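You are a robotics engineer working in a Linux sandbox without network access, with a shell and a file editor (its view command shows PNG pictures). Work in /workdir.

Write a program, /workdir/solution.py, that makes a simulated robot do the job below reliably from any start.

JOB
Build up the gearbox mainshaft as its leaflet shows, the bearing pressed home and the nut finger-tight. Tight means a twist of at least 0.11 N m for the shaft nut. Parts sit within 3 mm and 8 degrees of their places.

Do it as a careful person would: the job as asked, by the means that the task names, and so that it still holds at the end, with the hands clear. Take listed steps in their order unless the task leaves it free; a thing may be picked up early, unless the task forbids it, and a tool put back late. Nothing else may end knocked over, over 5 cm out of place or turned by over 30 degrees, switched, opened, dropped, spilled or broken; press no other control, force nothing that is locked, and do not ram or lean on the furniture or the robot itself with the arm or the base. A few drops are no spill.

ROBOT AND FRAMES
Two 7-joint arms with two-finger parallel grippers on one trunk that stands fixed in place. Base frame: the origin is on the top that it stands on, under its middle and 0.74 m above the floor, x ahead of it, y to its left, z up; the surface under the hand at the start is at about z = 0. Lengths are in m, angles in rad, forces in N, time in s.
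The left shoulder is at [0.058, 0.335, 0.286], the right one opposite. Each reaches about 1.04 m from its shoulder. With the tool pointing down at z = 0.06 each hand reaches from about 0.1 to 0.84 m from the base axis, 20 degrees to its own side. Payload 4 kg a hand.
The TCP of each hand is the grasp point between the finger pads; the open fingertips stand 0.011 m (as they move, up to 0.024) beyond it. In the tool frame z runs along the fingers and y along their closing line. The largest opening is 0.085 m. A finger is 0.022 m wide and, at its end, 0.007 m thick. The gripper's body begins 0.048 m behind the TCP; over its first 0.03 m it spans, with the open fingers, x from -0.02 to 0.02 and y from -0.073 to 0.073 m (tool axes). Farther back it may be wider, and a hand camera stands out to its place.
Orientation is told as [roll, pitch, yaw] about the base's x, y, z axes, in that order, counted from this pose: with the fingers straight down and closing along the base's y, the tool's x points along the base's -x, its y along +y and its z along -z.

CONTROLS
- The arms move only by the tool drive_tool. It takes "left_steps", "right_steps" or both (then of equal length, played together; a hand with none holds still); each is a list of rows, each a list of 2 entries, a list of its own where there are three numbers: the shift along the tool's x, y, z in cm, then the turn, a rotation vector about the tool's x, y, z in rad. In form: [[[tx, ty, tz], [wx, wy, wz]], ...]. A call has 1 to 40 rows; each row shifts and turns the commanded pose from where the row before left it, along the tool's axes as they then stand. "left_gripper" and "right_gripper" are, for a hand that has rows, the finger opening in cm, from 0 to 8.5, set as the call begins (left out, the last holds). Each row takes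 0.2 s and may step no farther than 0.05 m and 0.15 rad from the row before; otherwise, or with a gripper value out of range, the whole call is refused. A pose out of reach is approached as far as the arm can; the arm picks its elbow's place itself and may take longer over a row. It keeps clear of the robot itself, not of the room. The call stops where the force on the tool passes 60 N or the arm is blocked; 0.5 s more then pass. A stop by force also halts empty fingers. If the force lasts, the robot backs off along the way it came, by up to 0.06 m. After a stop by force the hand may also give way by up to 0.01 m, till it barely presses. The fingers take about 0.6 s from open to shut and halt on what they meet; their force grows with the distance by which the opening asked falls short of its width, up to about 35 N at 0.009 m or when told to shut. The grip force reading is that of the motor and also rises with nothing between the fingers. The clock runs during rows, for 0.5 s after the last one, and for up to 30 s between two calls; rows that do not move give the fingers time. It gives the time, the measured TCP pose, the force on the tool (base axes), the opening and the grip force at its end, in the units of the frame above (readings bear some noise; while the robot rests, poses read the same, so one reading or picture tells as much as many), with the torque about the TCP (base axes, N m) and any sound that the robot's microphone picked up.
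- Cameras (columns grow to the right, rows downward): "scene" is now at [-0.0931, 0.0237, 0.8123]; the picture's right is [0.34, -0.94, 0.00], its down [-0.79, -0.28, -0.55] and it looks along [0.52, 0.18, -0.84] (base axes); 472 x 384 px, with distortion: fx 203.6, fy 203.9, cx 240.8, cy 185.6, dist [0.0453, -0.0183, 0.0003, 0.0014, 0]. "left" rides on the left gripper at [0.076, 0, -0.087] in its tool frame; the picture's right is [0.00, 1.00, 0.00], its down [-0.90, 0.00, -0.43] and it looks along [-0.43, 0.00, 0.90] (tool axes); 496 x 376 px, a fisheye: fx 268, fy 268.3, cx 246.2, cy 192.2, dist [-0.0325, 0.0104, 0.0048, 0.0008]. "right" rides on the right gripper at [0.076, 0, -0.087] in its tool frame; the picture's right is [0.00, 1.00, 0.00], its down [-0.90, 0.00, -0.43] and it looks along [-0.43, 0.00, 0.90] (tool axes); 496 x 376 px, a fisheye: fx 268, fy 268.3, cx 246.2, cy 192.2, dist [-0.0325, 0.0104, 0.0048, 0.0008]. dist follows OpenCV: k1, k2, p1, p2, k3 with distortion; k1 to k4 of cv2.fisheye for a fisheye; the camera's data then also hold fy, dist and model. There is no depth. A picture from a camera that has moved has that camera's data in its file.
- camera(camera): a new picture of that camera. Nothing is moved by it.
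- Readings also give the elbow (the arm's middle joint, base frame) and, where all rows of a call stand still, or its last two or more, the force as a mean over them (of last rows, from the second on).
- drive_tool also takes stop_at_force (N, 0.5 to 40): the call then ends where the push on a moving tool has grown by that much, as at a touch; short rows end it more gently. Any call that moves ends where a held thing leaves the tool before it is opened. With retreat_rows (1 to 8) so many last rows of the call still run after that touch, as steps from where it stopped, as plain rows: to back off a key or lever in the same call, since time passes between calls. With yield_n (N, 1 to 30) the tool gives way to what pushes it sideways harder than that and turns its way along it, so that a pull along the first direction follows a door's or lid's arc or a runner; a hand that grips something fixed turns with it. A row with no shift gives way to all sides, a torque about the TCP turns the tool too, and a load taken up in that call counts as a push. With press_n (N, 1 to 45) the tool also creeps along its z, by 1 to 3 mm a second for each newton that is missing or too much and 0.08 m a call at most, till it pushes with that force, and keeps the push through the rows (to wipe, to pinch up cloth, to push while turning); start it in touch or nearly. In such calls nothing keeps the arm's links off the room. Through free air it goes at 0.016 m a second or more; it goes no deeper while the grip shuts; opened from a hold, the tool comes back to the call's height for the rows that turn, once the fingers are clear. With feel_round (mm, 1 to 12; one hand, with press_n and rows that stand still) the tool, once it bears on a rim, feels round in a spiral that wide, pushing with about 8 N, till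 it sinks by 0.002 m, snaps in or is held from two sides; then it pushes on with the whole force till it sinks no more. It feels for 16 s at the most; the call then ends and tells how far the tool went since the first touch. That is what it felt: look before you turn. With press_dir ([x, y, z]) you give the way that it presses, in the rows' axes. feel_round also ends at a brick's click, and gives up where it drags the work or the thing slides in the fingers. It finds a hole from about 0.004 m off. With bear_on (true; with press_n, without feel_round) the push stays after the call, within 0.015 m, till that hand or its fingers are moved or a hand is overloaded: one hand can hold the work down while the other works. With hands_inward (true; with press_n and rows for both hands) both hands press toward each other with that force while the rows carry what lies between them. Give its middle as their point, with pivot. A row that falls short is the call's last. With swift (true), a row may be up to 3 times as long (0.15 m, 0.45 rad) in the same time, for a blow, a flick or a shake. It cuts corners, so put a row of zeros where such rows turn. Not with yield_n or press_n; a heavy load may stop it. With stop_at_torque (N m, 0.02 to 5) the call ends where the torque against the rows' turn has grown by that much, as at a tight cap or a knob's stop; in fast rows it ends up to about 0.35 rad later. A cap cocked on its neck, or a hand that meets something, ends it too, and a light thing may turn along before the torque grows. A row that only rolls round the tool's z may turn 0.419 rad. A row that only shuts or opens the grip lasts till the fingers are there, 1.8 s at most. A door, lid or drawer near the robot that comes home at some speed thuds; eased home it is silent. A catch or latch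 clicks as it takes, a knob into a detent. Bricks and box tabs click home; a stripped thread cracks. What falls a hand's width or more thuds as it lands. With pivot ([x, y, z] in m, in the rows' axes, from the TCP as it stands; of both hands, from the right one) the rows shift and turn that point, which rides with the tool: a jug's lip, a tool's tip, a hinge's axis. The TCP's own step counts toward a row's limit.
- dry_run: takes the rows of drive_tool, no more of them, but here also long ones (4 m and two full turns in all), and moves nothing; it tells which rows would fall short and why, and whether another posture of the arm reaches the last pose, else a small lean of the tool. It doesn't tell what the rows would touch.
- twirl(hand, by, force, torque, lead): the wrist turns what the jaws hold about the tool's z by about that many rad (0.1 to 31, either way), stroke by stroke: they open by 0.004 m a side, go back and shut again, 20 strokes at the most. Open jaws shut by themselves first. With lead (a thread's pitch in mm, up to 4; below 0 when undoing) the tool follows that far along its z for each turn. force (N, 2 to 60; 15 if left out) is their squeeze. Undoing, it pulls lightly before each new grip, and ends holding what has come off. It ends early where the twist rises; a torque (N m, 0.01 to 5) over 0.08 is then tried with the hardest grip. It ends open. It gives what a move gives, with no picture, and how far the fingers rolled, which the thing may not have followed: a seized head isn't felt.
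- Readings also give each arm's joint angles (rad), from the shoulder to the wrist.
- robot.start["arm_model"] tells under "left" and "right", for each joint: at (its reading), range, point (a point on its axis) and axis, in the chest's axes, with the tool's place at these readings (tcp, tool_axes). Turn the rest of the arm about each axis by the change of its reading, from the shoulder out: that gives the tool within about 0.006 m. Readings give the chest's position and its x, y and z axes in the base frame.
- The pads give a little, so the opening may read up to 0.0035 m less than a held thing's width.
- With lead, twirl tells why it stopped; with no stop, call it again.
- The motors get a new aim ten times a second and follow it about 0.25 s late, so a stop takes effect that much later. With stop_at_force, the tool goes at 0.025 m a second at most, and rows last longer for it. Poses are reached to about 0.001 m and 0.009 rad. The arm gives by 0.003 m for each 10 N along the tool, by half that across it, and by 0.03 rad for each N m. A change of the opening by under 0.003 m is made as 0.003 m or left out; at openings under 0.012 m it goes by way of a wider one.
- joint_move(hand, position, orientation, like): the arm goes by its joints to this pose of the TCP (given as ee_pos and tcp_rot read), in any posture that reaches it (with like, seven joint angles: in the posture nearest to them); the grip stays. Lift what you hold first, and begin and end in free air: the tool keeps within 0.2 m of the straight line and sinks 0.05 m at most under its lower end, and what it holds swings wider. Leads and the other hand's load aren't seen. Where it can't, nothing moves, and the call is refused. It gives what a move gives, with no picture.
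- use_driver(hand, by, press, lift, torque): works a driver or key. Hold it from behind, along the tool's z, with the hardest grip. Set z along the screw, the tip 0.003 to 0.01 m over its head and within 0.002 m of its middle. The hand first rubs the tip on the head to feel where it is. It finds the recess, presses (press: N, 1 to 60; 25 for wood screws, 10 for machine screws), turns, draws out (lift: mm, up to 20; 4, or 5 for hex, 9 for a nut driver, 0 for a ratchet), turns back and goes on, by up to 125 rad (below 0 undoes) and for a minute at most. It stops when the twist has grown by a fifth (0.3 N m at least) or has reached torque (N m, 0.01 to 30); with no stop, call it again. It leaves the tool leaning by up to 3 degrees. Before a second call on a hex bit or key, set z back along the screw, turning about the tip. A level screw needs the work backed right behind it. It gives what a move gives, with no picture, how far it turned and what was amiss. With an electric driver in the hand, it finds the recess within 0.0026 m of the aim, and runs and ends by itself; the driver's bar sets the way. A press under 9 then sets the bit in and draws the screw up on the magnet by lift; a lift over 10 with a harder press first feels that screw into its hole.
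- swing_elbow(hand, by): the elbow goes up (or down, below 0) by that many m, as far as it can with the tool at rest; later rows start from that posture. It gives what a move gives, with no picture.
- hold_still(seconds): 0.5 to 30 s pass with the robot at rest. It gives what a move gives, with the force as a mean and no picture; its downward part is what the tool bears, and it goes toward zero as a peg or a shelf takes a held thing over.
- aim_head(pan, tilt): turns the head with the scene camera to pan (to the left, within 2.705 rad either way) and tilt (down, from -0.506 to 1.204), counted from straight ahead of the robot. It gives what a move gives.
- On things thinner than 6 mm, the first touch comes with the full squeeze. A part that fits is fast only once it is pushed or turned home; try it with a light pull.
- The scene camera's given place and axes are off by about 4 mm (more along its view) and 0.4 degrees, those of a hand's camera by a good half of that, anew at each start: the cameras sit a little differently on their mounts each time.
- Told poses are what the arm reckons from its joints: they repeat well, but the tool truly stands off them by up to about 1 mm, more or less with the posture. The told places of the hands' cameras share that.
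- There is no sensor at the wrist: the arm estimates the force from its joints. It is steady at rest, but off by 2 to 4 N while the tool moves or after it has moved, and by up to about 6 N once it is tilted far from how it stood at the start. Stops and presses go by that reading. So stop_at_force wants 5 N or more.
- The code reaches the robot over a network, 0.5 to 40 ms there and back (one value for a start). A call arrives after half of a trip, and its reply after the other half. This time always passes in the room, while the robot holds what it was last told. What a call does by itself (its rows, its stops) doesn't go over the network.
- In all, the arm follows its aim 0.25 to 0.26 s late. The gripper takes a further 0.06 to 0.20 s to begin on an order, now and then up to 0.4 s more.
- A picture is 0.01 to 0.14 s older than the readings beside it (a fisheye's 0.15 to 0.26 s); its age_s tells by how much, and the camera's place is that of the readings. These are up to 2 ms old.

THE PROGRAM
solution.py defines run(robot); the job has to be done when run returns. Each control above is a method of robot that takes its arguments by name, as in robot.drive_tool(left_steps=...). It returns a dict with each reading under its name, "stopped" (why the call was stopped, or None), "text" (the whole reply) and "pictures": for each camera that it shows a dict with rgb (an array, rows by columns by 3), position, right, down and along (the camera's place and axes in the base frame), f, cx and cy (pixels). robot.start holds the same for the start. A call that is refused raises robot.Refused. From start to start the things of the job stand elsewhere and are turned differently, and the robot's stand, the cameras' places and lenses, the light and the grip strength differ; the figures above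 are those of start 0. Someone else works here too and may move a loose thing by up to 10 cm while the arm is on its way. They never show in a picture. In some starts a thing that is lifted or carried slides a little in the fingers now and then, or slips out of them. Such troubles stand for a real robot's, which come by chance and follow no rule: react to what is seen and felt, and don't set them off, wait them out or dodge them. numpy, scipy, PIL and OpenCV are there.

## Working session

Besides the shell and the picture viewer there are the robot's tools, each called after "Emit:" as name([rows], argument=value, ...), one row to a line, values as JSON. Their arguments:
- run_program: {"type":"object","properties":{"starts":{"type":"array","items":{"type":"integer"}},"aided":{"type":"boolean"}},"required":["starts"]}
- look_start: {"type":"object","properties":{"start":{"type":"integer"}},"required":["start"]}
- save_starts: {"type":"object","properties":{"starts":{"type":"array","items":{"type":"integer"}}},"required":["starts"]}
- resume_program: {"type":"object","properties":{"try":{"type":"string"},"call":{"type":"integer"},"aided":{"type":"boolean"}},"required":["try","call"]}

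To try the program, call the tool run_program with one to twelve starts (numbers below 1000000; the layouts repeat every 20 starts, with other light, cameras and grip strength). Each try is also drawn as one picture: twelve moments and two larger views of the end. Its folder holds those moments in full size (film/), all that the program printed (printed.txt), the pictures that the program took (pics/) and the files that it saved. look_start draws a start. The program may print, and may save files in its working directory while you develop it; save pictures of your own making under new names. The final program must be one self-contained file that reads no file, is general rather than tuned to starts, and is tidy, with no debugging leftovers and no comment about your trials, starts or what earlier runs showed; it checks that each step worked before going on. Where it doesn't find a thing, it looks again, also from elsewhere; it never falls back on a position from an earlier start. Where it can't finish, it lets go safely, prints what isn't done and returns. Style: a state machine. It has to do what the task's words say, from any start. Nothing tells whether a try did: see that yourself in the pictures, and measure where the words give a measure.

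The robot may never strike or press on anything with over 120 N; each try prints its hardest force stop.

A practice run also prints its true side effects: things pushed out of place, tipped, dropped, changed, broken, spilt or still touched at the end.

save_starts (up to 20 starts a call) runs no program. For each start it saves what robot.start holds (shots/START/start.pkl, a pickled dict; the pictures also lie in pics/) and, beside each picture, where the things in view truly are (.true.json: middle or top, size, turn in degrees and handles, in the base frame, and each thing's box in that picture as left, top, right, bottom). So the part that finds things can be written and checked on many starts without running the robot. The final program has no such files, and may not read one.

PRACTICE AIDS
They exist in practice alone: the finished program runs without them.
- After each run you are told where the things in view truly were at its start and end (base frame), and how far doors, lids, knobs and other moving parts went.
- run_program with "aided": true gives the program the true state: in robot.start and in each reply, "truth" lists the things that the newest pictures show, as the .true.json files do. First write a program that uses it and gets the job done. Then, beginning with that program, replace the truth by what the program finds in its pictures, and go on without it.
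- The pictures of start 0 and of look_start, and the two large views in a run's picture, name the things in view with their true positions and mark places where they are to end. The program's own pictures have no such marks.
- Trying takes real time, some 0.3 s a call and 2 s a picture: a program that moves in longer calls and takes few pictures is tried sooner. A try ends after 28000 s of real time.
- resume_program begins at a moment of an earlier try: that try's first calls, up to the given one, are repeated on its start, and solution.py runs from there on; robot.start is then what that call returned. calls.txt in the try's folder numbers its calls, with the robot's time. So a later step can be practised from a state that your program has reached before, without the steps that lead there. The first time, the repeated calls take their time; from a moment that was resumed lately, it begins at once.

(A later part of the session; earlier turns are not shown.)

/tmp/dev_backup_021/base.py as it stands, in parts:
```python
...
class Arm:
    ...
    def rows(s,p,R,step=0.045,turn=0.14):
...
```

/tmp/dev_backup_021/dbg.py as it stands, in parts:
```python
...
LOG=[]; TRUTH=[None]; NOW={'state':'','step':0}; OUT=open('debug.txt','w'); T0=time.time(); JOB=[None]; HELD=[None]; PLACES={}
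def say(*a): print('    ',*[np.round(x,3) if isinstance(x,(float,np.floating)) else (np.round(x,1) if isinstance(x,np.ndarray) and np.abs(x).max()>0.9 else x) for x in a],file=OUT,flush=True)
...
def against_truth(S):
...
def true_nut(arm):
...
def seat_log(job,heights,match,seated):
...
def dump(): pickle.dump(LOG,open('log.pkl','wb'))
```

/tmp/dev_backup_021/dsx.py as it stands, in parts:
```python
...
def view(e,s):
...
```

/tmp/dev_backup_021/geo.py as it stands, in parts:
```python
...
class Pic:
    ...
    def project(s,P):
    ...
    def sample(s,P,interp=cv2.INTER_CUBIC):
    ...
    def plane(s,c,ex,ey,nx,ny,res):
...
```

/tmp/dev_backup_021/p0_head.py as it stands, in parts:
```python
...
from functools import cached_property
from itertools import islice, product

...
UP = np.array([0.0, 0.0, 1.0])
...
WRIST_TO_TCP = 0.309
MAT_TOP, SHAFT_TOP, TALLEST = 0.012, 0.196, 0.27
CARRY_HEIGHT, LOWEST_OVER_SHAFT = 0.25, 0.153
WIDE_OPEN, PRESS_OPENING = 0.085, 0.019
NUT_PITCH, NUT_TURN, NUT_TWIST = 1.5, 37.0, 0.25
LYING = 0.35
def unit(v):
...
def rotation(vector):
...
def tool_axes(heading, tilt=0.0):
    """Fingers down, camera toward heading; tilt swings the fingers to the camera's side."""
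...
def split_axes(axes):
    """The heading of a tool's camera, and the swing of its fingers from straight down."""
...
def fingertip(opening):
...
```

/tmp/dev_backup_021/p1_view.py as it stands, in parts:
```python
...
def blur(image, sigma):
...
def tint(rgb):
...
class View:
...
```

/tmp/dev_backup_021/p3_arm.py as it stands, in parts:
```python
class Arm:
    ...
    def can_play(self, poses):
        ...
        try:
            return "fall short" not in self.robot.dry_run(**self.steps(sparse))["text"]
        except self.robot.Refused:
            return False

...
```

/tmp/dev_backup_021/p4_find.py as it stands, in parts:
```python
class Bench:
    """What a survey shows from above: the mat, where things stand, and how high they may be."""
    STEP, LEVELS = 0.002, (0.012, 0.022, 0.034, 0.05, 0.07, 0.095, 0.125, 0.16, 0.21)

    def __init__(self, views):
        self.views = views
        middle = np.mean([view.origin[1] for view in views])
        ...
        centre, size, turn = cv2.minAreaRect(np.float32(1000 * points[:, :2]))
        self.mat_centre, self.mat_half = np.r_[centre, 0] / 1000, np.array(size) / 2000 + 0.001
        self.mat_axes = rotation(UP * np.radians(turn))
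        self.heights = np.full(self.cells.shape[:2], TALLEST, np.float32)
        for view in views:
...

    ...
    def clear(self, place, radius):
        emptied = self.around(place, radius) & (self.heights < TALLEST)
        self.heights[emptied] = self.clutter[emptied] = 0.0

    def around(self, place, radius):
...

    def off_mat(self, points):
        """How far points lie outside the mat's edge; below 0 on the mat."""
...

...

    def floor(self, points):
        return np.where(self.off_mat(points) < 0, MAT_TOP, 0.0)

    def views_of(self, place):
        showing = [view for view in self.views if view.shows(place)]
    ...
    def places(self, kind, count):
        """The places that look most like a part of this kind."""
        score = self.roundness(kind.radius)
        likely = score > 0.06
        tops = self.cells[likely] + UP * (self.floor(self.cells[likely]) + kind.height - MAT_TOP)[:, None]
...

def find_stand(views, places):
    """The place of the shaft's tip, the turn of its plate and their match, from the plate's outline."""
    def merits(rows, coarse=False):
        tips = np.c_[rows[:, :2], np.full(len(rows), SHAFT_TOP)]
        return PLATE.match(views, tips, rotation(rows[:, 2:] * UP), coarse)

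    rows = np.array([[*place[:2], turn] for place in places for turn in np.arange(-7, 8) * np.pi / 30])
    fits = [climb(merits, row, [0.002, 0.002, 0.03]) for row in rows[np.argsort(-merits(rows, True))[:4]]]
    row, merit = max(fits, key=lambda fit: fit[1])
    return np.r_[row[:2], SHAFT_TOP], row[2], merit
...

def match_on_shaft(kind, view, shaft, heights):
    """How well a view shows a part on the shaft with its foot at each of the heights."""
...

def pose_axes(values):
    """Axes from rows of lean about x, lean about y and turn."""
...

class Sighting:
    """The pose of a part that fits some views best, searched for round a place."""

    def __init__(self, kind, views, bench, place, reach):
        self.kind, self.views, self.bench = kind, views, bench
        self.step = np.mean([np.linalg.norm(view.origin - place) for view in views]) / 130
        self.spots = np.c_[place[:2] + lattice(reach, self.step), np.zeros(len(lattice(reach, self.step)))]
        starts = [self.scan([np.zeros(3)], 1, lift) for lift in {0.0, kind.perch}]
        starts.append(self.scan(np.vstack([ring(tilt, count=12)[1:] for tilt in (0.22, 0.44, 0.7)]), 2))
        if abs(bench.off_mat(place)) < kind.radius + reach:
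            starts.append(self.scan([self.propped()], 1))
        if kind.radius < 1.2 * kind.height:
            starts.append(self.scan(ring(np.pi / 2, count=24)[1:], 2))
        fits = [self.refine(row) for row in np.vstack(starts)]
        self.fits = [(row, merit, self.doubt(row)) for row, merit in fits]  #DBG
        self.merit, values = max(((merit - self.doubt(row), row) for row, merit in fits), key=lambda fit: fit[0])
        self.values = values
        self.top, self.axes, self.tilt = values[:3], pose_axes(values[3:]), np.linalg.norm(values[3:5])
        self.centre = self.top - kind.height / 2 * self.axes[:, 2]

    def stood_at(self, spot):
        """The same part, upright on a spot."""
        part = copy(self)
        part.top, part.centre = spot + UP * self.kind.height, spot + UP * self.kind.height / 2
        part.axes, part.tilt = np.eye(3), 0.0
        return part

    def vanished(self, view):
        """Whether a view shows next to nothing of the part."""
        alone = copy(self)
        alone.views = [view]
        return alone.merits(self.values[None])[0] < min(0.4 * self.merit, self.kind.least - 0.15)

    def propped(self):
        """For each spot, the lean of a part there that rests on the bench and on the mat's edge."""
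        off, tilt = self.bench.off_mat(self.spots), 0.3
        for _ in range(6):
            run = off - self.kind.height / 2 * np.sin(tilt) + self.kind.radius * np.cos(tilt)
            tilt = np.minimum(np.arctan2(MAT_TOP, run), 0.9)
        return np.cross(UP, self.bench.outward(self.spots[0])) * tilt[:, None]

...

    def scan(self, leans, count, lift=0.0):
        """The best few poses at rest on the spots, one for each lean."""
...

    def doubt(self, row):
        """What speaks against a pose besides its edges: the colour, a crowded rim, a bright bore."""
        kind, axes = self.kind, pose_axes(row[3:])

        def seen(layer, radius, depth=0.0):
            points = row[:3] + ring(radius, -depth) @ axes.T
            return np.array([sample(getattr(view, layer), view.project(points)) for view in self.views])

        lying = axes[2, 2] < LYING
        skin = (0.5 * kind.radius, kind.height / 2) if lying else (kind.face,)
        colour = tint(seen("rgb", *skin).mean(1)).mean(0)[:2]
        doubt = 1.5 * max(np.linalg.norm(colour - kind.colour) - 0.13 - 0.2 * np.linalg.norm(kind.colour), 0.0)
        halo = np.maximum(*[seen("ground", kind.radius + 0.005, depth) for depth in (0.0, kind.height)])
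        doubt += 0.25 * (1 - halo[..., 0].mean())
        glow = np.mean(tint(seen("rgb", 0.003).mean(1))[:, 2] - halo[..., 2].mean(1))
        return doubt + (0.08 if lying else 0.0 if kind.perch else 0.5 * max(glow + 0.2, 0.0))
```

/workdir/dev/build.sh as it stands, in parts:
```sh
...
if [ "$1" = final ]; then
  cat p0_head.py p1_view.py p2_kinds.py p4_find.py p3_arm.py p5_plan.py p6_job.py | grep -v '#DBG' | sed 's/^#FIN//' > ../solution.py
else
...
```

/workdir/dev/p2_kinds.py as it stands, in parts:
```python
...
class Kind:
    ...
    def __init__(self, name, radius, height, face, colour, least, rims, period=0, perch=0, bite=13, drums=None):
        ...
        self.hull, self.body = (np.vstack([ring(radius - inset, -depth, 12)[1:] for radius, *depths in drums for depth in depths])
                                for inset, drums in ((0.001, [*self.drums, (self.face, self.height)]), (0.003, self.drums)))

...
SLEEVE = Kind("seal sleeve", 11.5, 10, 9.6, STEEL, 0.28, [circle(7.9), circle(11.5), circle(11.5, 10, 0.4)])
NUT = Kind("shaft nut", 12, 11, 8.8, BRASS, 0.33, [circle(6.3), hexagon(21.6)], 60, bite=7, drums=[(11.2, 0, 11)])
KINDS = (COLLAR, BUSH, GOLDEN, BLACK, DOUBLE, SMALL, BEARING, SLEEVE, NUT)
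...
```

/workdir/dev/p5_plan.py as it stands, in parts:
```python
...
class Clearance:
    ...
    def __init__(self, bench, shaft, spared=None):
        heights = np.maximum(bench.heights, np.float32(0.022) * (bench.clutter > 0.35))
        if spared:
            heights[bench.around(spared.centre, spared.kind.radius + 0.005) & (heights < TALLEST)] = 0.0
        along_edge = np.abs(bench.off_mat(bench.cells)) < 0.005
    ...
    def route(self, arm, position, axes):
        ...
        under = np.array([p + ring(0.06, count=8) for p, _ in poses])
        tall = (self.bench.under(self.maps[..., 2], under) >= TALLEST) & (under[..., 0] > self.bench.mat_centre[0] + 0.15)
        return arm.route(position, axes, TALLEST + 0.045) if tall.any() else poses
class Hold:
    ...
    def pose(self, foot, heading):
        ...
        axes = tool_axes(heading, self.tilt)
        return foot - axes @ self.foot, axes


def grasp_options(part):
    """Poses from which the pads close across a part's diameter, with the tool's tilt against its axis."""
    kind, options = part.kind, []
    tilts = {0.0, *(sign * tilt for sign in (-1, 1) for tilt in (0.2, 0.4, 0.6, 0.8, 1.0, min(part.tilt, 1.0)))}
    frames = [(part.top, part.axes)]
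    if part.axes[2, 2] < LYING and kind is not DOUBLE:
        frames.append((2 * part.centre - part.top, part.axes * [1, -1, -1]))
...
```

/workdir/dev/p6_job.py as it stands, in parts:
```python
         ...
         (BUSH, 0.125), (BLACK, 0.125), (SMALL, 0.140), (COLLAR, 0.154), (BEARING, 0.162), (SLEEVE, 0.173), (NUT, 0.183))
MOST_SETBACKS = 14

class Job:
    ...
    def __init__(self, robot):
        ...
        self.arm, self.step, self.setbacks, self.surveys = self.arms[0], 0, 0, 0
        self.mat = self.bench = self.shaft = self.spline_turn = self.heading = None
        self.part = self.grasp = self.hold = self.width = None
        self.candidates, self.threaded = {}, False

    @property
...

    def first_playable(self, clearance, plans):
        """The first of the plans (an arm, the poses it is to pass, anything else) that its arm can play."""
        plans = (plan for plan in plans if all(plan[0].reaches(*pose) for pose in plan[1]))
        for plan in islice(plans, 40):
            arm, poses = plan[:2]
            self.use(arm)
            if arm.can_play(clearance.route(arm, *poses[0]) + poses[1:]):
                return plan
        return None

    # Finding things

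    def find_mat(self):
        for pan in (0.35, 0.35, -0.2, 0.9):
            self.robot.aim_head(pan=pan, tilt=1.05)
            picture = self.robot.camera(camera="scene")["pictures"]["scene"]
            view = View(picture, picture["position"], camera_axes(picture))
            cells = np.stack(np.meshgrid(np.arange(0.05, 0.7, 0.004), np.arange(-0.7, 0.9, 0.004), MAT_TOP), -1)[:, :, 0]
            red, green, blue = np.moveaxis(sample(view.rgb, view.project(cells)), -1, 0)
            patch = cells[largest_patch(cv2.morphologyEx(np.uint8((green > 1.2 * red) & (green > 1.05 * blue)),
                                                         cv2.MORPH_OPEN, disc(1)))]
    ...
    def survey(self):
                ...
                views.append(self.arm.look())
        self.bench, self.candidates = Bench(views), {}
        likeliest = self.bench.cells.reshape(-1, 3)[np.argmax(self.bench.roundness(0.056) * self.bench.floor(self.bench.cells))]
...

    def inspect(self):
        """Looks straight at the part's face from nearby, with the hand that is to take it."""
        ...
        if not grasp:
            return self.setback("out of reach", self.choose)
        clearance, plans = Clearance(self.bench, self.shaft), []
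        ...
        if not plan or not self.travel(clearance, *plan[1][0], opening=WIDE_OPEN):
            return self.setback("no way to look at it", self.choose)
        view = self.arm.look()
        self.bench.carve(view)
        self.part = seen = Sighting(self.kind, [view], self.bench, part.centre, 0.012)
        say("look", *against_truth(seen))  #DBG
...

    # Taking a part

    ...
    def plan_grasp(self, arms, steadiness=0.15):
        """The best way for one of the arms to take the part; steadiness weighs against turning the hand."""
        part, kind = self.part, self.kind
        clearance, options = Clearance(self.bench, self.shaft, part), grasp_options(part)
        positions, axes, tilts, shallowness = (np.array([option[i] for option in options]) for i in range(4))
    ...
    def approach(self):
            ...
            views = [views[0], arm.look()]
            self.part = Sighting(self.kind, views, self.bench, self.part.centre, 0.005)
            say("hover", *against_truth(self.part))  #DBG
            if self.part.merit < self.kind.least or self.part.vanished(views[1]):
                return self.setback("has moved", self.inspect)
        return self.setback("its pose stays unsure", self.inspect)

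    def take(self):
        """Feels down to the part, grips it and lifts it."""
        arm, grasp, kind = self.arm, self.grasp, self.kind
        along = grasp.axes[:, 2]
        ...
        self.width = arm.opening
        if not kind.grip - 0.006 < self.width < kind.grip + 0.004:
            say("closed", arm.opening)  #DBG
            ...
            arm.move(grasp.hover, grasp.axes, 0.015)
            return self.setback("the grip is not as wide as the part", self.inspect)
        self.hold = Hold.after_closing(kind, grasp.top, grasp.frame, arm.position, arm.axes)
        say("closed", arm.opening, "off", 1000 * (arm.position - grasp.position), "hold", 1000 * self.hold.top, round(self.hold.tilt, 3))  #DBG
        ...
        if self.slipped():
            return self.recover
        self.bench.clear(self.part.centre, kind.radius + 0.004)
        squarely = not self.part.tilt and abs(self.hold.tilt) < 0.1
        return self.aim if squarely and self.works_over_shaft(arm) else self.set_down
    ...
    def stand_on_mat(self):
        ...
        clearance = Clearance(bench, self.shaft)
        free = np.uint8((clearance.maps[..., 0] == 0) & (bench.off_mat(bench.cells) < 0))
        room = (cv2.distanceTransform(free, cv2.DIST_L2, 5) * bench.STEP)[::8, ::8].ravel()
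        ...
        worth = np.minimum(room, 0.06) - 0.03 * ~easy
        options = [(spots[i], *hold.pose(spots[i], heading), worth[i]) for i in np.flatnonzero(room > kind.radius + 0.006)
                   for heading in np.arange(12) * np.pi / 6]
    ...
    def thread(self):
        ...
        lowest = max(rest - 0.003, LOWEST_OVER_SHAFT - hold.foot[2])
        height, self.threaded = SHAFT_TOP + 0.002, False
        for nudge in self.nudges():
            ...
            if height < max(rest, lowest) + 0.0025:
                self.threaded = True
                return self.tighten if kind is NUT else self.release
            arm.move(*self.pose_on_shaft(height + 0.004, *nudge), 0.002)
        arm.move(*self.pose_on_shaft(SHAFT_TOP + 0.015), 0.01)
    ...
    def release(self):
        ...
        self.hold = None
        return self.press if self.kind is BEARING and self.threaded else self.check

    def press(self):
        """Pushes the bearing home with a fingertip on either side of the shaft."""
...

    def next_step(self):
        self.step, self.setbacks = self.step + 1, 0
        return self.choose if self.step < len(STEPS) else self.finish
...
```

```bash
cd /workdir/dev; python3 - <<'E'
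p=open('p4_find.py').read()
slab='''class Slab:
    """A flat rectangle that parts lie on or lean against: the mat, or the plate of the shaft's stand."""

    def __init__(self, centre, half, turn, base, top):
        self.centre, self.half, self.axes = np.r_[centre[:2], 0.0], half, rotation(UP * turn)
        self.top, self.thickness = top, top - base

    def margins(self, points):
        return np.abs(((points - self.centre) @ self.axes)[..., :2]) - self.half

    def off(self, points):
        """How far points lie outside the edge; below 0 inside it."""
        return self.margins(points).max(-1)

    def outward(self, point):
        """The way out over the edge that is nearest to a point."""
        way = self.axes[:, np.argmax(self.margins(point))]
        return way * np.sign(way @ (point - self.centre))

    def propping(self, kind, spots):
        """For each spot, the lean of a part there that rests on the edge and on the ground beside it."""
        off, tilt = self.off(spots), 0.3
        for _ in range(6):
            run = off - kind.height / 2 * np.sin(tilt) + kind.radius * np.cos(tilt)
            tilt = np.minimum(np.arctan2(self.thickness, run), 1.0)
        return np.cross(UP, self.outward(spots.mean(0))) * tilt[:, None]

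    def unpropped(self, kind, tops, axis):
        """How far the underside of a leaning part is from lying on the edge."""
        feet = tops - kind.height * axis
        outward, off = self.outward(feet[0]), self.off(feet)
        height = feet[:, 2] + off * (axis @ outward) / axis[:, 2] - self.top
        return (np.abs(height) + kind.radius * np.abs(axis @ np.cross(UP, outward))
                + np.maximum(np.abs(off) - kind.radius, 0.0) + (axis @ outward < 0.15))


'''
p=slab+p
p=p.replace('''    """What a survey shows from above: the mat, where things stand, and how high they may be."""''','''    """What a survey shows from above: the mat, where things stand, how high they may be, and which are new."""''')
p=p.replace("def __init__(self, views):\n        self.views = views","def __init__(self, views, known):\n        self.views = views")
p=p.replace('''        self.mat_centre, self.mat_half = np.r_[centre, 0] / 1000, np.array(size) / 2000 + 0.001
        self.mat_axes = rotation(UP * np.radians(turn))
''','''        self.mat = Slab(np.array(centre) / 1000, np.array(size) / 2000 + 0.001, np.radians(turn), 0.0, MAT_TOP)
        self.slabs, self.novelty = [self.mat], np.zeros_like(self.clutter)
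        if known:
            self.novelty[known.slabs[-1].off(self.cells) < 0] = 0.4
            self.novelty[(self.clutter > 0.6) & (known.under(known.clutter, self.cells) < 0.45) & self.surveyed] = 1.0
''')
a=p.index("    def off_mat("); b=p.index("    def views_of(")
p=p[:a]+'''    def floor(self, points):
        return np.max([slab.top * (slab.off(points) < 0) for slab in self.slabs], 0)

'''+p[b:]
p=p.replace('''        score = self.roundness(kind.radius)
        likely''','''        score = self.roundness(kind.radius) + blur(self.novelty, 0.4 * kind.radius / self.STEP)
        likely''')
a=p.index("class Sighting:")
p=p[:a]+'''class Sighting:
    """The pose of a part that fits some views best, searched for round a place."""

    def __init__(self, kind, views, bench, place, reach):
        self.kind, self.views, self.bench = kind, views, bench
        self.slab = min(bench.slabs, key=lambda slab: abs(slab.off(place)))
        self.step = np.mean([np.linalg.norm(view.origin - place) for view in views]) / 130
        self.spots = np.c_[place[:2] + lattice(reach, self.step), np.zeros(len(lattice(reach, self.step)))]
        starts = [self.scan([np.zeros(3)], 1, lift) for lift in {0.0, kind.perch}]
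        starts.append(self.scan(np.vstack([ring(tilt, count=12)[1:] for tilt in (0.22, 0.44, 0.7)]), 2))
        if abs(self.slab.off(place)) < kind.radius + reach:
            starts.append(self.scan([self.slab.propping(kind, self.spots)], 1))
        if kind.radius < 1.4 * kind.height and kind is not UPTURNED:
            starts.append(self.scan(ring(kind.lying_tilt, count=24)[1:], 2))
        fits = [self.refine(row) for row in np.vstack(starts)]
        self.fits = [(row, merit, self.doubt(row)) for row, merit in fits]  #DBG
        self.merit, values = max(((merit - self.doubt(row), row) for row, merit in fits), key=lambda fit: fit[0])
        self.values = values
        self.top, self.axes, self.tilt = values[:3], pose_axes(values[3:]), np.linalg.norm(values[3:5])
        self.centre = self.top - kind.height / 2 * self.axes[:, 2]
        self.novelty = bench.under(bench.novelty, self.centre + ring(0.6 * kind.radius)).mean()

    def stood_at(self, spot):
        """The same part, upright on a spot."""
        part = copy(self)
        part.top, part.centre = spot + UP * self.kind.height, spot + UP * self.kind.height / 2
        part.axes, part.tilt = np.eye(3), 0.0
        return part

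    def vanished(self, view):
        """Whether a view shows next to nothing of the part."""
        alone = copy(self)
        alone.views = [view]
        return alone.merits(self.values[None])[0] < min(0.4 * self.merit, self.kind.least - 0.15)

    def gap(self, tops, axes):
        """How far a part's lowest point is above the ground."""
        hull = tops[:, None] + self.kind.hull @ np.swapaxes(axes, -1, -2)
        return (hull[..., 2] - self.bench.floor(hull)).min(1) - 0.002 * np.hypot(*axes[:, :2, 2].T)

    def merits(self, rows, coarse=False):
        kind, tops, axes = self.kind, rows[:, :3], pose_axes(rows[:, 3:])
        gap, axis = self.gap(tops, axes), axes[:, :, 2]
        afloat = np.maximum(np.maximum(-gap, gap - kind.perch) - self.step / 2, 0.0)
        misfit = 20 * afloat + kind.see_through(self.views, tops, axes)
        if axis[0, 2] < LYING:
            misfit += 0.3 * np.abs(axis[:, 2] - np.cos(kind.lying_tilt))
            return kind.match_lying(self.views, tops, axes, coarse) - misfit
        if rows[0, 3:5].any():
            misfit += np.clip(20 * (self.slab.unpropped(kind, tops, axis) - 0.0015), 0.0, 0.07)
        facing = np.mean([axis @ unit(view.origin - tops[0]) for view in self.views], 0)
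        return kind.outline.match(self.views, tops, axes, coarse) - misfit - np.maximum(0.35 - facing, 0.0) * 3

'''+p[p.index("    def scan(self"):]
a=p.index("    def doubt(self, row):")
p=p[:a]+'''    def doubt(self, row):
        """What speaks against a pose besides its edges: the colour, a crowded rim, a bright bore."""
        kind, axes = self.kind, pose_axes(row[3:])

        def seen(layer, radius, depth=0.0, plane=axes):
            points = row[:3] - depth * axes[:, 2] + ring(radius) @ plane.T
            return np.array([sample(getattr(view, layer), view.project(points)) for view in self.views])

        if axes[2, 2] < LYING:
            skin, doubt = seen("rgb", 0.3 * kind.height, kind.height / 2, np.eye(3)), 0.08
            halo = seen("ground", np.hypot(kind.radius, kind.height / 2) + 0.004, kind.height / 2, np.eye(3))
        else:
            skin = seen("rgb", kind.face)
            halo = np.maximum(*[seen("ground", kind.radius + 0.005, depth) for depth in (0.0, kind.height)])
            glow = np.mean(tint(seen("rgb", 0.003).mean(1))[:, 2] - halo[..., 2].mean(1))
            doubt = 0.0 if kind.perch else 0.5 * max(glow + 0.2, 0.0)
        off_colour = np.linalg.norm(tint(skin.mean(1)).mean(0)[:2] - kind.colour)
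        doubt += 1.5 * max(off_colour - 0.13 - 0.2 * np.linalg.norm(kind.colour), 0.0)
        return doubt + 0.25 * (1 - halo[..., 0].mean())


'''
open('p4_find.py','w').write(p)
p=open('p2_kinds.py').read()
p=p.replace("((0.001, [*self.drums","((0.002, [*self.drums")
open('p2_kinds.py','w').write(p)
p=open('p0_head.py').read()
p=p.replace("MAT_TOP, SHAFT_TOP, TALLEST = 0.012, 0.196, 0.27","MAT_TOP, PLATE_TOP, SHAFT_TOP, TALLEST = 0.012, 0.03, 0.196, 0.27")
open('p0_head.py','w').write(p)
E
cat >> zv.py <<'E'
def bench_of(V,known=None,shaft=None):
    B=Bench(V,known)
    l=B.cells.reshape(-1,3)[np.argmax(B.roundness(0.056)*B.floor(B.cells))] if not known else known.slabs[-1].centre
    tip,turn,m=find_stand(B.views_of(l),l[:2]+lattice(0.012,0.003)); B.slabs.append(Slab(tip,0.051,turn,MAT_TOP,PLATE_TOP)); B.tip,B.match=tip,m
    return B
E
cat > b3.py <<'E'
from zv import *
import time
from multiprocessing import Pool
cv2.setNumThreads(1)
def job(s):
    out=[]
    L=log(f'020_start{s}'); B0=bench_of([vw(e) for e in L if e['state']=='survey0'][:8]); B=bench_of([vw(e) for e in L if e['state']=='survey1'][:8],B0)
    out.append(f'{s} stand {B0.match:.2f} {B.match:.2f} {(B.tip-B0.tip)*1000}')
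    for e in L:
        if e['state']=='close' and e['n'] in (0,):
            t=e['t']; k=KN[t['name']]
            if t['tilt']<3 and t['centre'][2]<0.031: continue
            v=vw(e); c=np.array(t['centre']); S=Sighting(k,[v],B,c+[0.003,-0.003,0],0.012)
            t0=time.time(); P=[p for p in B.places(k,18) if np.linalg.norm((p-B.tip)[:2])>0.035 and B.views_of(p)]; C=[Sighting(k,B.views_of(p),B,p,0.008) for p in P]
            C=sorted(C,key=lambda q:-q.merit-0.4*q.novelty); r=[(i,round(float(q.merit),2),round(float(q.novelty),2),round(1000*np.linalg.norm(q.centre-c)),round(np.degrees(q.tilt))) for i,q in enumerate(C) if np.linalg.norm((q.centre-c)[:2])<0.02]
            out.append(f"  {t['name'][-9:]} z{c[2]} t{t['tilt']} -> {S.merit:.2f} {(1000*(S.centre-c)).round(1)} t{np.degrees(S.tilt):.0f} | survey {r[:2]} {time.time()-t0:.0f}s")
    return '\n'.join(out)
with Pool(2) as P: print('\n'.join(P.map(job,(80,82,83,89,94,96))))
E
export OMP_NUM_THREADS=1 OPENBLAS_NUM_THREADS=1; python3 b3.py
```

```text
80 stand 0.62 0.36 [-0.3531 -0.6172  0.    ]
  lack gear z0.03 t28 -> 0.50 [ 1.4 -0.3  0.9] t29 | survey [(0, 0.23, 0.93, 1, 28)] 8s
  l bearing z0.03 t43 -> 0.45 [ 0.5  0.5 -0.2] t44 | survey [(0, 0.34, 0.72, 2, 44)] 6s
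82 stand 0.48 0.43 [-3.0478  1.8443  0.    ]
  ding gear z0.036 t105 -> 0.20 [ 0.4  0.8 -2.2] t103 | survey [(0, 0.04, 0.8, 2, 105)] 16s
83 stand 0.59 0.41 [-0.4042 -0.1338  0.    ]
  st collar z0.033 t0 -> 0.50 [ 0.5 -1.2 -0.8] t0 | survey [(3, 0.4, 0.33, 1, 0)] 6s
  onze bush z0.025 t90 -> 0.65 [ 0.1  0.  -1.5] t90 | survey [(0, 0.34, 1.0, 1, 94)] 8s
  onze bush z0.025 t90 -> 0.62 [ 0.4 -0.2 -0.7] t90 | survey [(1, 0.23, 1.0, 2, 91)] 7s
  ined gear z0.031 t55 -> 0.32 [-0.8 -0.5  2.3] t56 | survey [(0, -0.13, 0.75, 5, 49)] 9s
  al sleeve z0.024 t90 -> 0.53 [ 0.2  0.3 -1.3] t90 | survey [(0, 0.34, 0.44, 1, 90)] 9s
89 stand 0.50 0.43 [0.8924 2.1998 0.    ]
  st collar z0.025 t48 -> 0.62 [-0.4 -0.6  0.3] t49 | survey [(3, 0.18, 0.69, 3, 52)] 6s
  lack gear z0.03 t27 -> 0.46 [ 0.2  0.1 -0.4] t28 | survey [(0, 0.09, 0.88, 3, 27)] 8s
94 stand 0.52 0.54 [-1.2606 -2.9692  0.    ]
  onze bush z0.038 t0 -> 0.45 [0.2 1.2 0.4] t7 | survey [(1, 0.16, 0.4, 1, 9)] 7s
  shaft nut z0.023 t90 -> 0.20 [ 0.7 -0.4  4.7] t91 | survey [(0, 0.27, 0.52, 3, 90)] 7s
96 stand 0.56 0.45 [-0.0133  0.2433  0.    ]
  st collar z0.027 t57 -> 0.25 [-0.8 -0.3 -3.1] t62 | survey [(7, 0.07, 0.66, 5, 43)] 6s
  lack gear z0.031 t30 -> 0.41 [ 0.5  0.2 -0.2] t32 | survey [(0, 0.18, 0.8, 2, 31)] 8s
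  al sleeve z0.023 t90 -> 0.53 [ 0.2 -0.1 -1. ] t89 | survey [(6, 0.13, 0.32, 1, 90)] 8s
```

```bash
cd /workdir/dev; python3 - <<'E'
def sub(f,*pairs):
    p=open(f).read()
    for a,b in pairs:
        assert p.count(a)==1,(f,p.count(a),a)
        p=p.replace(a,b)
    open(f,'w').write(p)
def between(f,a,b,new):
    p=open(f).read(); i=p.index(a); j=p.index(b,i) if b else len(p); open(f,'w').write(p[:i]+new+p[j:])
open('ed.py','w').write('''def sub(f,*pairs):
    p=open(f).read()
    for a,b in pairs:
        assert p.count(a)==1,(f,p.count(a),a)
        p=p.replace(a,b)
    open(f,'w').write(p)
def between(f,a,b,new):
    p=open(f).read(); i=p.index(a); j=p.index(b,i) if b else len(p); open(f,'w').write(p[:i]+new+p[j:])
''')
sub('p2_kinds.py',(", 60, bite=7, drums=[(11.2, 0, 11)])",", 60, bite=7)"))
sub('p4_find.py',("< 0] = 0.4","< 0] = 0.25"),
("self.novelty = bench.under(bench.novelty, self.centre + ring(0.6 * kind.radius)).mean()\n",
"""self.novelty = min(2 * bench.under(bench.novelty, self.centre + ring(0.5 * kind.radius)).mean(), 1.0)
        self.least = kind.least * (1 - 0.5 * self.novelty)
"""),
("self.kind.least - 0.15)","self.least - 0.15)"),
("""        self.heights[emptied] = self.clutter[emptied] = 0.0
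""","""        self.heights[emptied] = self.clutter[emptied] = self.novelty[:] = 0.0
"""),
('''def find_stand(views, places):''','''def find_stand(bench, guess):'''),
("""        return PLATE.match(views, tips, rotation(rows[:, 2:] * UP), coarse)

    rows = np.array([[*place[:2], turn] for place in places for turn in np.arange(-7, 8) * np.pi / 30])
""","""        return PLATE.match(views, tips, rotation(rows[:, 2:] * UP), coarse)

    views = bench.views_of(np.r_[guess[:2], MAT_TOP]) or bench.views
    rows = np.array([[*place, turn] for place in guess[:2] + lattice(0.012, 0.003) for turn in np.arange(-7, 8) * np.pi / 30])
"""))
between('p4_find.py','def match_on_shaft','def pose_axes','''def match_on_shaft(kind, views, shaft, heights, play):
    """How well the views show a part on the shaft, at most so far off its axis, with its foot at each of the heights."""
    turns = np.arange(0, kind.period + 1e-6, 0.045)
    rows = np.array([[*(shaft[:2] + shift), turn] for shift in lattice(play, 0.001) for turn in turns])
    axes = rotation(rows[:, 2:] * UP)
    return np.array([kind.outline.match(views, rows * [1, 1, 0] + UP * (foot + kind.height), axes).max()
                     for foot in heights + shaft[2] - SHAFT_TOP])


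''')
sub('p5_plan.py',("""        if spared:
""","""        margins = bench.slabs[-1].margins(bench.cells)
        on_plate = margins.max(-1) < 0.003
        heights[on_plate] = (PLATE_TOP + 0.006) * (margins[on_plate].min(-1) > -0.02)
        if spared:
"""),("bench.off_mat(bench.cells)","bench.mat.off(bench.cells)"),("self.bench.mat_centre[0]","self.bench.mat.centre[0]"),
("""        return foot - axes @ self.foot, axes
""","""        return foot - axes @ self.foot, axes

    def resting(self, spot, heading):
        \"\"\"The pose of the tool that puts the part down: upright, or on its side if it is upside down.\"\"\"
        if self.kind is not UPTURNED:
            return self.pose(spot, heading)
        axes = tool_axes(heading, self.tilt - np.sign(self.tilt) * self.kind.lying_tilt)
        return spot + (self.kind.radius - 0.002) * UP - axes @ (self.top + self.foot) / 2, axes
"""),
("""    frames = [(part.top, part.axes)]
""","""    if kind is UPTURNED:
        tilts = {-0.8, -0.6, 0.6, 0.8}
    frames = [(part.top, part.axes)]
"""))
f='p6_job.py'
sub(f,("""        self.mat = self.bench = self.shaft = self.spline_turn = self.heading = None
        self.part = self.grasp = self.hold = self.width = None
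        self.candidates, self.threaded = {}, False
""","""        self.mat = self.bench = self.known = self.shaft = self.spline_turn = self.heading = None
        self.part = self.grasp = self.hold = self.width = self.hangs_at = None
        self.candidates, self.doubted, self.felt_home = {}, [], False
"""))
between(f,'    def first_playable','    # Finding things','''    def first_playable(self, clearance, plans):
        """The first of the plans (an arm, the poses it is to pass, anything else) that its arm can play."""
        failed = []
        for plan in plans:
            arm, poses = plan[:2]
            position, axes = poses[-1]
            if any(arm is other and np.linalg.norm(position - p) < 0.02 and np.linalg.norm(axes - a) < 0.33
                   for other, p, a in failed) or not all(arm.reaches(*pose) for pose in poses):
                continue
            self.use(arm)
            if arm.can_play(clearance.route(arm, *poses[0]) + poses[1:]):
                if failed: say("tried", len(failed))  #DBG
                return plan
            failed.append((arm, position, axes))
            if len(failed) == MOST_PLANS:
                break
        say("none playable", len(failed))  #DBG
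        return None

''')
between(f,'        self.bench, self.candidates = Bench(views), {}','    def inspect','''        bench = Bench(views, self.known)
        roundest = bench.cells.reshape(-1, 3)[np.argmax(bench.roundness(0.056) * bench.floor(bench.cells))]
        shaft, turn, match = max((find_stand(bench, guess) for guess in (roundest, self.shaft) if guess is not None),
                                 key=lambda fit: fit[2])
        say("stand", shaft, turn, match, bench.mat.centre, bench.mat.half)  #DBG
        if match < 0.25:
            return self.setback("the shaft's stand is not seen", self.survey)
        bench.slabs.append(Slab(shaft, 0.051, turn, MAT_TOP, PLATE_TOP))
        self.bench, self.known, self.candidates = bench, self.known or bench, {}
        self.shaft, self.spline_turn = shaft, turn + np.pi / 2
        return self.choose

    def sight(self, views, place, reach):
        """The part that is due as the views show it round a place, either way up."""
        kinds = (DOUBLE, UPTURNED) if self.kind is DOUBLE else (self.kind,)
        return max((Sighting(kind, views, self.bench, place, reach) for kind in kinds), key=lambda part: part.merit)

    def doubts(self, part):
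        """How often what lies there has failed to be the part that is due."""
        return sum(np.linalg.norm((part.centre - place)[:2]) < 0.007 for place in self.doubted)

    def choose(self):
        """Takes the likeliest part of the kind that is due among those not looked at yet."""
        kind, bench = self.kind, self.bench
        if kind not in self.candidates:
            places = [place for place in bench.places(kind, 18) if np.linalg.norm((place - self.shaft)[:2]) > 0.035]
            seen = [self.sight(bench.views_of(place), place, 0.008) for place in places if bench.views_of(place)]
            self.candidates[kind] = sorted(seen, key=lambda part: part.merit + 0.4 * part.novelty - 0.2 * self.doubts(part))
            say("candidates", [(round(float(part.merit), 2), round(float(part.novelty), 1)) if part.novelty else round(float(part.merit), 2) for part in self.candidates[kind][::-1][:5]])  #DBG
        if not self.candidates[kind]:
            return self.setback("not found", self.survey)
        self.part = self.candidates[kind].pop()
        return self.inspect

    def reject(self, why):
        """Turns to the next candidate, every few times after a new survey."""
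        self.doubted.append(self.part.centre)
        return self.setback(why, self.survey if len(self.doubted) % 4 == 1 else self.choose)

    def doubt(self, why):
        """Looks at the candidate anew, unless it has failed before."""
        if self.doubts(self.part):
            return self.reject(why)
        self.doubted.append(self.part.centre)
        return self.setback(why, self.inspect)

''')
sub(f,("MOST_SETBACKS = 14","MOST_SETBACKS, MOST_PLANS = 24, 60"),
("""            return self.setback("out of reach", self.choose)""","""            return self.reject("out of reach")"""),
("""            return self.setback("no way to look at it", self.choose)""","""            return self.reject("no way to look at it")"""))
between(f,'        self.part = seen = Sighting(self.kind, [view]','    # Taking a part','''        seen = self.sight([view], part.centre, 0.012)
        say("look", *against_truth(seen))  #DBG
        if seen.merit < seen.least or self.outmatched(seen):
            gone = sample(view.ground, view.project(part.centre + ring(0.8 * self.kind.radius)))[:, 0].mean() > 0.7
            return self.setback("has been moved", self.survey) if gone else self.reject("something else lies there")
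        self.part = seen
        return self.approach

    def outmatched(self, part):
        """Whether a part of about that size that is due later fits the pictures better."""
        later = {kind for kind, _ in STEPS[self.step:]} - {self.kind}
        rivals = (Sighting(kind, part.views, self.bench, part.centre, 0.004) for kind in later
                  if abs(kind.radius - self.kind.radius) < 0.0045)
        return any(rival.merit > max(rival.least, part.merit) + 0.03 for rival in rivals)

''')
sub(f,("part, kind = self.part, self.kind\n","part, kind = self.part, self.part.kind\n"),
("""            self.part = Sighting(self.kind, views, self.bench, self.part.centre, 0.005)
            say("hover", *against_truth(self.part))  #DBG
            if self.part.merit < self.kind.least or self.part.vanished(views[1]):
                return self.setback("has moved", self.inspect)
        return self.setback("its pose stays unsure", self.inspect)
""","""            seen = self.sight(views, self.part.centre, 0.005)
            say("hover", *against_truth(seen))  #DBG
            if seen.merit < 0.6 * seen.least or seen.vanished(views[1]):
                return self.doubt("is not as it was seen")
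            self.part = seen
        return self.doubt("its pose stays unsure")
"""),
("arm, grasp, kind = self.arm, self.grasp, self.kind","arm, grasp, kind = self.arm, self.grasp, self.part.kind"),
("kind.grip - 0.006 < self.width < kind.grip + 0.004","kind.grip - 0.0035 < self.width < kind.grip + 0.003"),
("""return self.setback("the grip is not as wide as the part", self.inspect)
""","""return self.doubt("the grip is not as wide as the part")
        self.known = self.bench
        self.bench.clear(self.part.centre, kind.radius + 0.004)
"""),
("""            return self.recover
        self.bench.clear(self.part.centre, kind.radius + 0.004)
""","""            return self.recover
"""),
("bench.off_mat(bench.cells) < 0))","bench.floor(bench.cells) == MAT_TOP))"),
("*hold.pose(spots[i], heading)","*hold.resting(spots[i], heading)"),
("height, self.threaded = SHAFT_TOP + 0.002, False","height, self.felt_home = SHAFT_TOP + 0.002, False"),
("""                self.threaded = True
                return self.tighten if kind is NUT else self.release
""","""                self.felt_home = True
                return self.tighten if kind is NUT else self.release
"""),
("kind is BEARING and self.threaded","kind is BEARING and self.felt_home"),
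("self.step, self.setbacks = self.step + 1, 0","self.step, self.setbacks, self.doubted = self.step + 1, 0, []"))
between(f,'    def press(self)','    def next_step','''    def over_shaft(self, height, heading):
        """The pose of the tool straight over the shaft, with the TCP at a height."""
        return self.shaft + UP * (height - SHAFT_TOP), tool_axes(heading)

    def come_over_shaft(self):
        """Brings the empty hand over the shaft's tip, unless it is there already."""
        if np.linalg.norm((self.arm.position - self.shaft)[:2]) > 0.01:
            self.travel(Clearance(self.bench, self.shaft), *self.over_shaft(0.24, self.heading), opening=self.kind.opening)

    def press(self):
        """Pushes the bearing home with a fingertip on either side of the shaft."""
        arm, top = self.arm, self.seat + BEARING.height + fingertip(PRESS_OPENING)
        self.come_over_shaft()
        arm.move(*self.over_shaft(top + 0.012, self.heading), 0.01)
        arm.wait(opening=PRESS_OPENING)
        arm.move(*self.over_shaft(top + 0.007, self.heading), 0.002)
        arm.feel(*self.over_shaft(top - 0.004, self.heading))
        touch = arm.position[2]
        for force in (35, 45):
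            arm.wait(10, press_n=force)
            say("pressed", force, "touch", round(1000 * (touch - top), 1), "sank", round(1000 * (touch - arm.position[2]), 2), "snap" in arm.reply["text"])  #DBG
            self.felt_home = "snap" in arm.reply["text"] or touch - arm.position[2] > 0.0009
            if self.felt_home:
                break
        arm.move(*self.over_shaft(top + 0.012, self.heading), 0.005, opening=PRESS_OPENING + 0.008)
        return self.check if self.felt_home else self.setback("does not go home", self.check)

    def tighten(self):
        """Runs the nut down until the twist rises, and tries that once more."""
        arm, turned, stops = self.arm, 0.0, 0
        seated = self.seat + NUT.height - NUT.bite + fingertip(NUT.grip)
        if not self.hold:
            self.come_over_shaft()
            arm.move(*self.over_shaft(seated + self.hangs_at - self.seat, self.heading), 0.01)
        while stops < 2 and turned < 2 * NUT_TURN:
            rolled, stopped = arm.twirl(9)
            say("twirl", rolled, round(1000 * (arm.position[2] - seated - self.shaft[2] + SHAFT_TOP), 1), (1000 * (arm.position - self.shaft)[:2]).round(1), (arm.reply["stopped"] or "")[:50], true_nut(arm))  #DBG
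            turned += max(rolled, 1.0)
            stops = stops * (rolled < 1.0) + stopped
            left = NUT_PITCH / 1000 * max(NUT_TURN - turned, 0.0) / (2 * np.pi)
            arm.move(*self.over_shaft(seated + left, split_axes(arm.axes)[0]), 0.004)
        arm.wait(opening=NUT.opening)
        self.hold, self.felt_home = None, stops == 2
        return self.check if self.felt_home else self.setback("does not come tight", self.check)

    def check(self):
        """Sees from the side at what height the part has come to rest on the shaft."""
        arm, kind, clearance, views = self.arm, self.kind, Clearance(self.bench, self.shaft), []
        heights = np.arange(self.seat - 0.002, SHAFT_TOP + 0.003, 0.001)
        low, seated, hanging = heights < self.seat + 0.0035, 0.0, 0.0
        for turn in (0.0, 1.0, -1.0, 2.0, -2.0):
            axes = tool_axes(self.heading + turn)
            position = np.r_[self.shaft[:2], self.seat + kind.height + 0.06] + 0.07 * axes[:, 0]
            if seated > max(0.2, hanging) or len(views) == 3:
                break
            if self.first_playable(clearance, [(arm, [(position, axes)])]):
                self.travel(clearance, position, axes, opening=WIDE_OPEN)
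                views.append(arm.look())
                match = match_on_shaft(kind, views, self.shaft, heights, 0.001 * len(views))
                seat_log(self, heights, match, low)  #DBG
                seated, hanging, self.hangs_at = match[low].max(), match[~low].max(), heights[match.argmax()]
        if hanging > max(0.2, seated + 0.04):
            return self.setback("hangs above its place", self.tighten if kind is NUT else self.jog)
        if self.felt_home or seated > 0.2 and kind not in (BEARING, NUT):
            return self.next_step
        if seated > 0.2:
            return self.press if kind is BEARING else self.tighten
        return self.setback("is not on the shaft", self.survey)

    def jog(self):
        """Squeezes a part that hangs on the shaft, which centres it, and turns it bit by bit until it drops."""
        arm, kind, clearance, plans = self.arm, self.kind, Clearance(self.bench, self.shaft), []
        middle = self.shaft + UP * (self.hangs_at + kind.height - kind.drums[0, 1:].mean() - SHAFT_TOP)
        reach = fingertip(kind.grip) - 0.005
        tilt = 0.0 if middle[2] + reach > LOWEST_OVER_SHAFT else 1.0
        for first in self.heading + np.arange(6) * np.pi / 3:
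            turns = [tool_axes(first + turn, tilt) for turn in np.arange(11) * 0.11]
            plans.append((arm, [(middle - (reach + 0.07) * turns[0][:, 2], turns[0])]
                          + [(middle - reach * axes[:, 2], axes) for axes in turns]))
        plan = self.first_playable(clearance, plans)
        if not plan or not self.travel(clearance, *plan[1][0], opening=kind.opening):
            return self.give_up
        arm.feel(*plan[1][1])
        for pose in plan[1][2:]:
            arm.wait(opening=0.0)
            hangs = arm.opening > kind.grip - 0.0035
            if hangs:
                arm.move(*pose)
            arm.wait(opening=kind.opening)
            if not hangs:
                break
        arm.move(arm.position - 0.07 * arm.axes[:, 2], arm.axes, 0.015)
        self.felt_home = False
        return self.check

''')
sub('p0_head.py',("from itertools import islice, product","from itertools import product"))
sub('p3_arm.py',("""            return "fall short" not in self.robot.dry_run(**self.steps(sparse))["text"]
""","""            return dry_log(self.robot.dry_run(**self.steps(sparse))["text"], poses)  #DBG
#FIN            return "fall short" not in self.robot.dry_run(**self.steps(sparse))["text"]
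"""))
open('dbg.py','a').write('''def dry_log(text,poses):
    ok='fall short' not in text
    if not ok: DRY.write(f"{NOW} {poses[-1][0]} h={split_axes(poses[-1][1])[0]:.2f} lean={split_axes(poses[-1][1])[1]} n={len(poses)} {text[:400]!r}\\n"); DRY.flush()
    return ok
DRY=open('dry.txt','w')

''')
sub('zv.py',("find_stand(B.views_of(l),l[:2]+lattice(0.012,0.003))","find_stand(B,l)"))
E
cat > t_look.py <<'E'


def run(robot):
    job = Job(robot); JOB[0] = job
    try:
        job.find_mat(); NOW['state'] = 'survey0'; job.survey(); done = []
        truth = sum([e['truth'] for e in LOG], [])
        for k in KINDS:
            job.step = [s[0] for s in STEPS].index(k); job.choose()
            C = [job.part] + job.candidates[k][::-1]; n = sum(s[0] is k for s in STEPS)
            for rank, part in enumerate(C[:n + 4]):
                t = min(truth, key=lambda t: np.linalg.norm((t['centre'] - part.centre)[:2]))
                t = t if np.linalg.norm((t['centre'] - part.centre)[:2]) < 0.012 else None
                name = t and t['name']; right = name == k.name
                if not right and (name in [q.name for q in KINDS] or part.merit < -0.1 or any(np.linalg.norm((part.centre - d)[:2]) < 0.015 for d in done)): continue
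                done.append(part.centre); job.part = part; job.setbacks = 0; NOW.update(state='inspect', step=job.step); before = len(LOG)
                say('CAND', k.name, rank, name, part.centre, part.merit)
                nxt = job.inspect()
                if len(LOG) > before: LOG[-1].update(t=t, want=k.name, place=part.centre, rank=rank, far=part.merit)
                if right and nxt == job.approach:
                    NOW['state'] = 'approach'; before = len(LOG); nxt = job.approach()
                    for e in LOG[before:]: e.update(t=t, want=k.name)
                if right and nxt != job.take: say('FAILED', k.name, part.centre)
    finally:
        dump()
E
./build.sh t_look.py
```

```text
1377 ../solution.py
```

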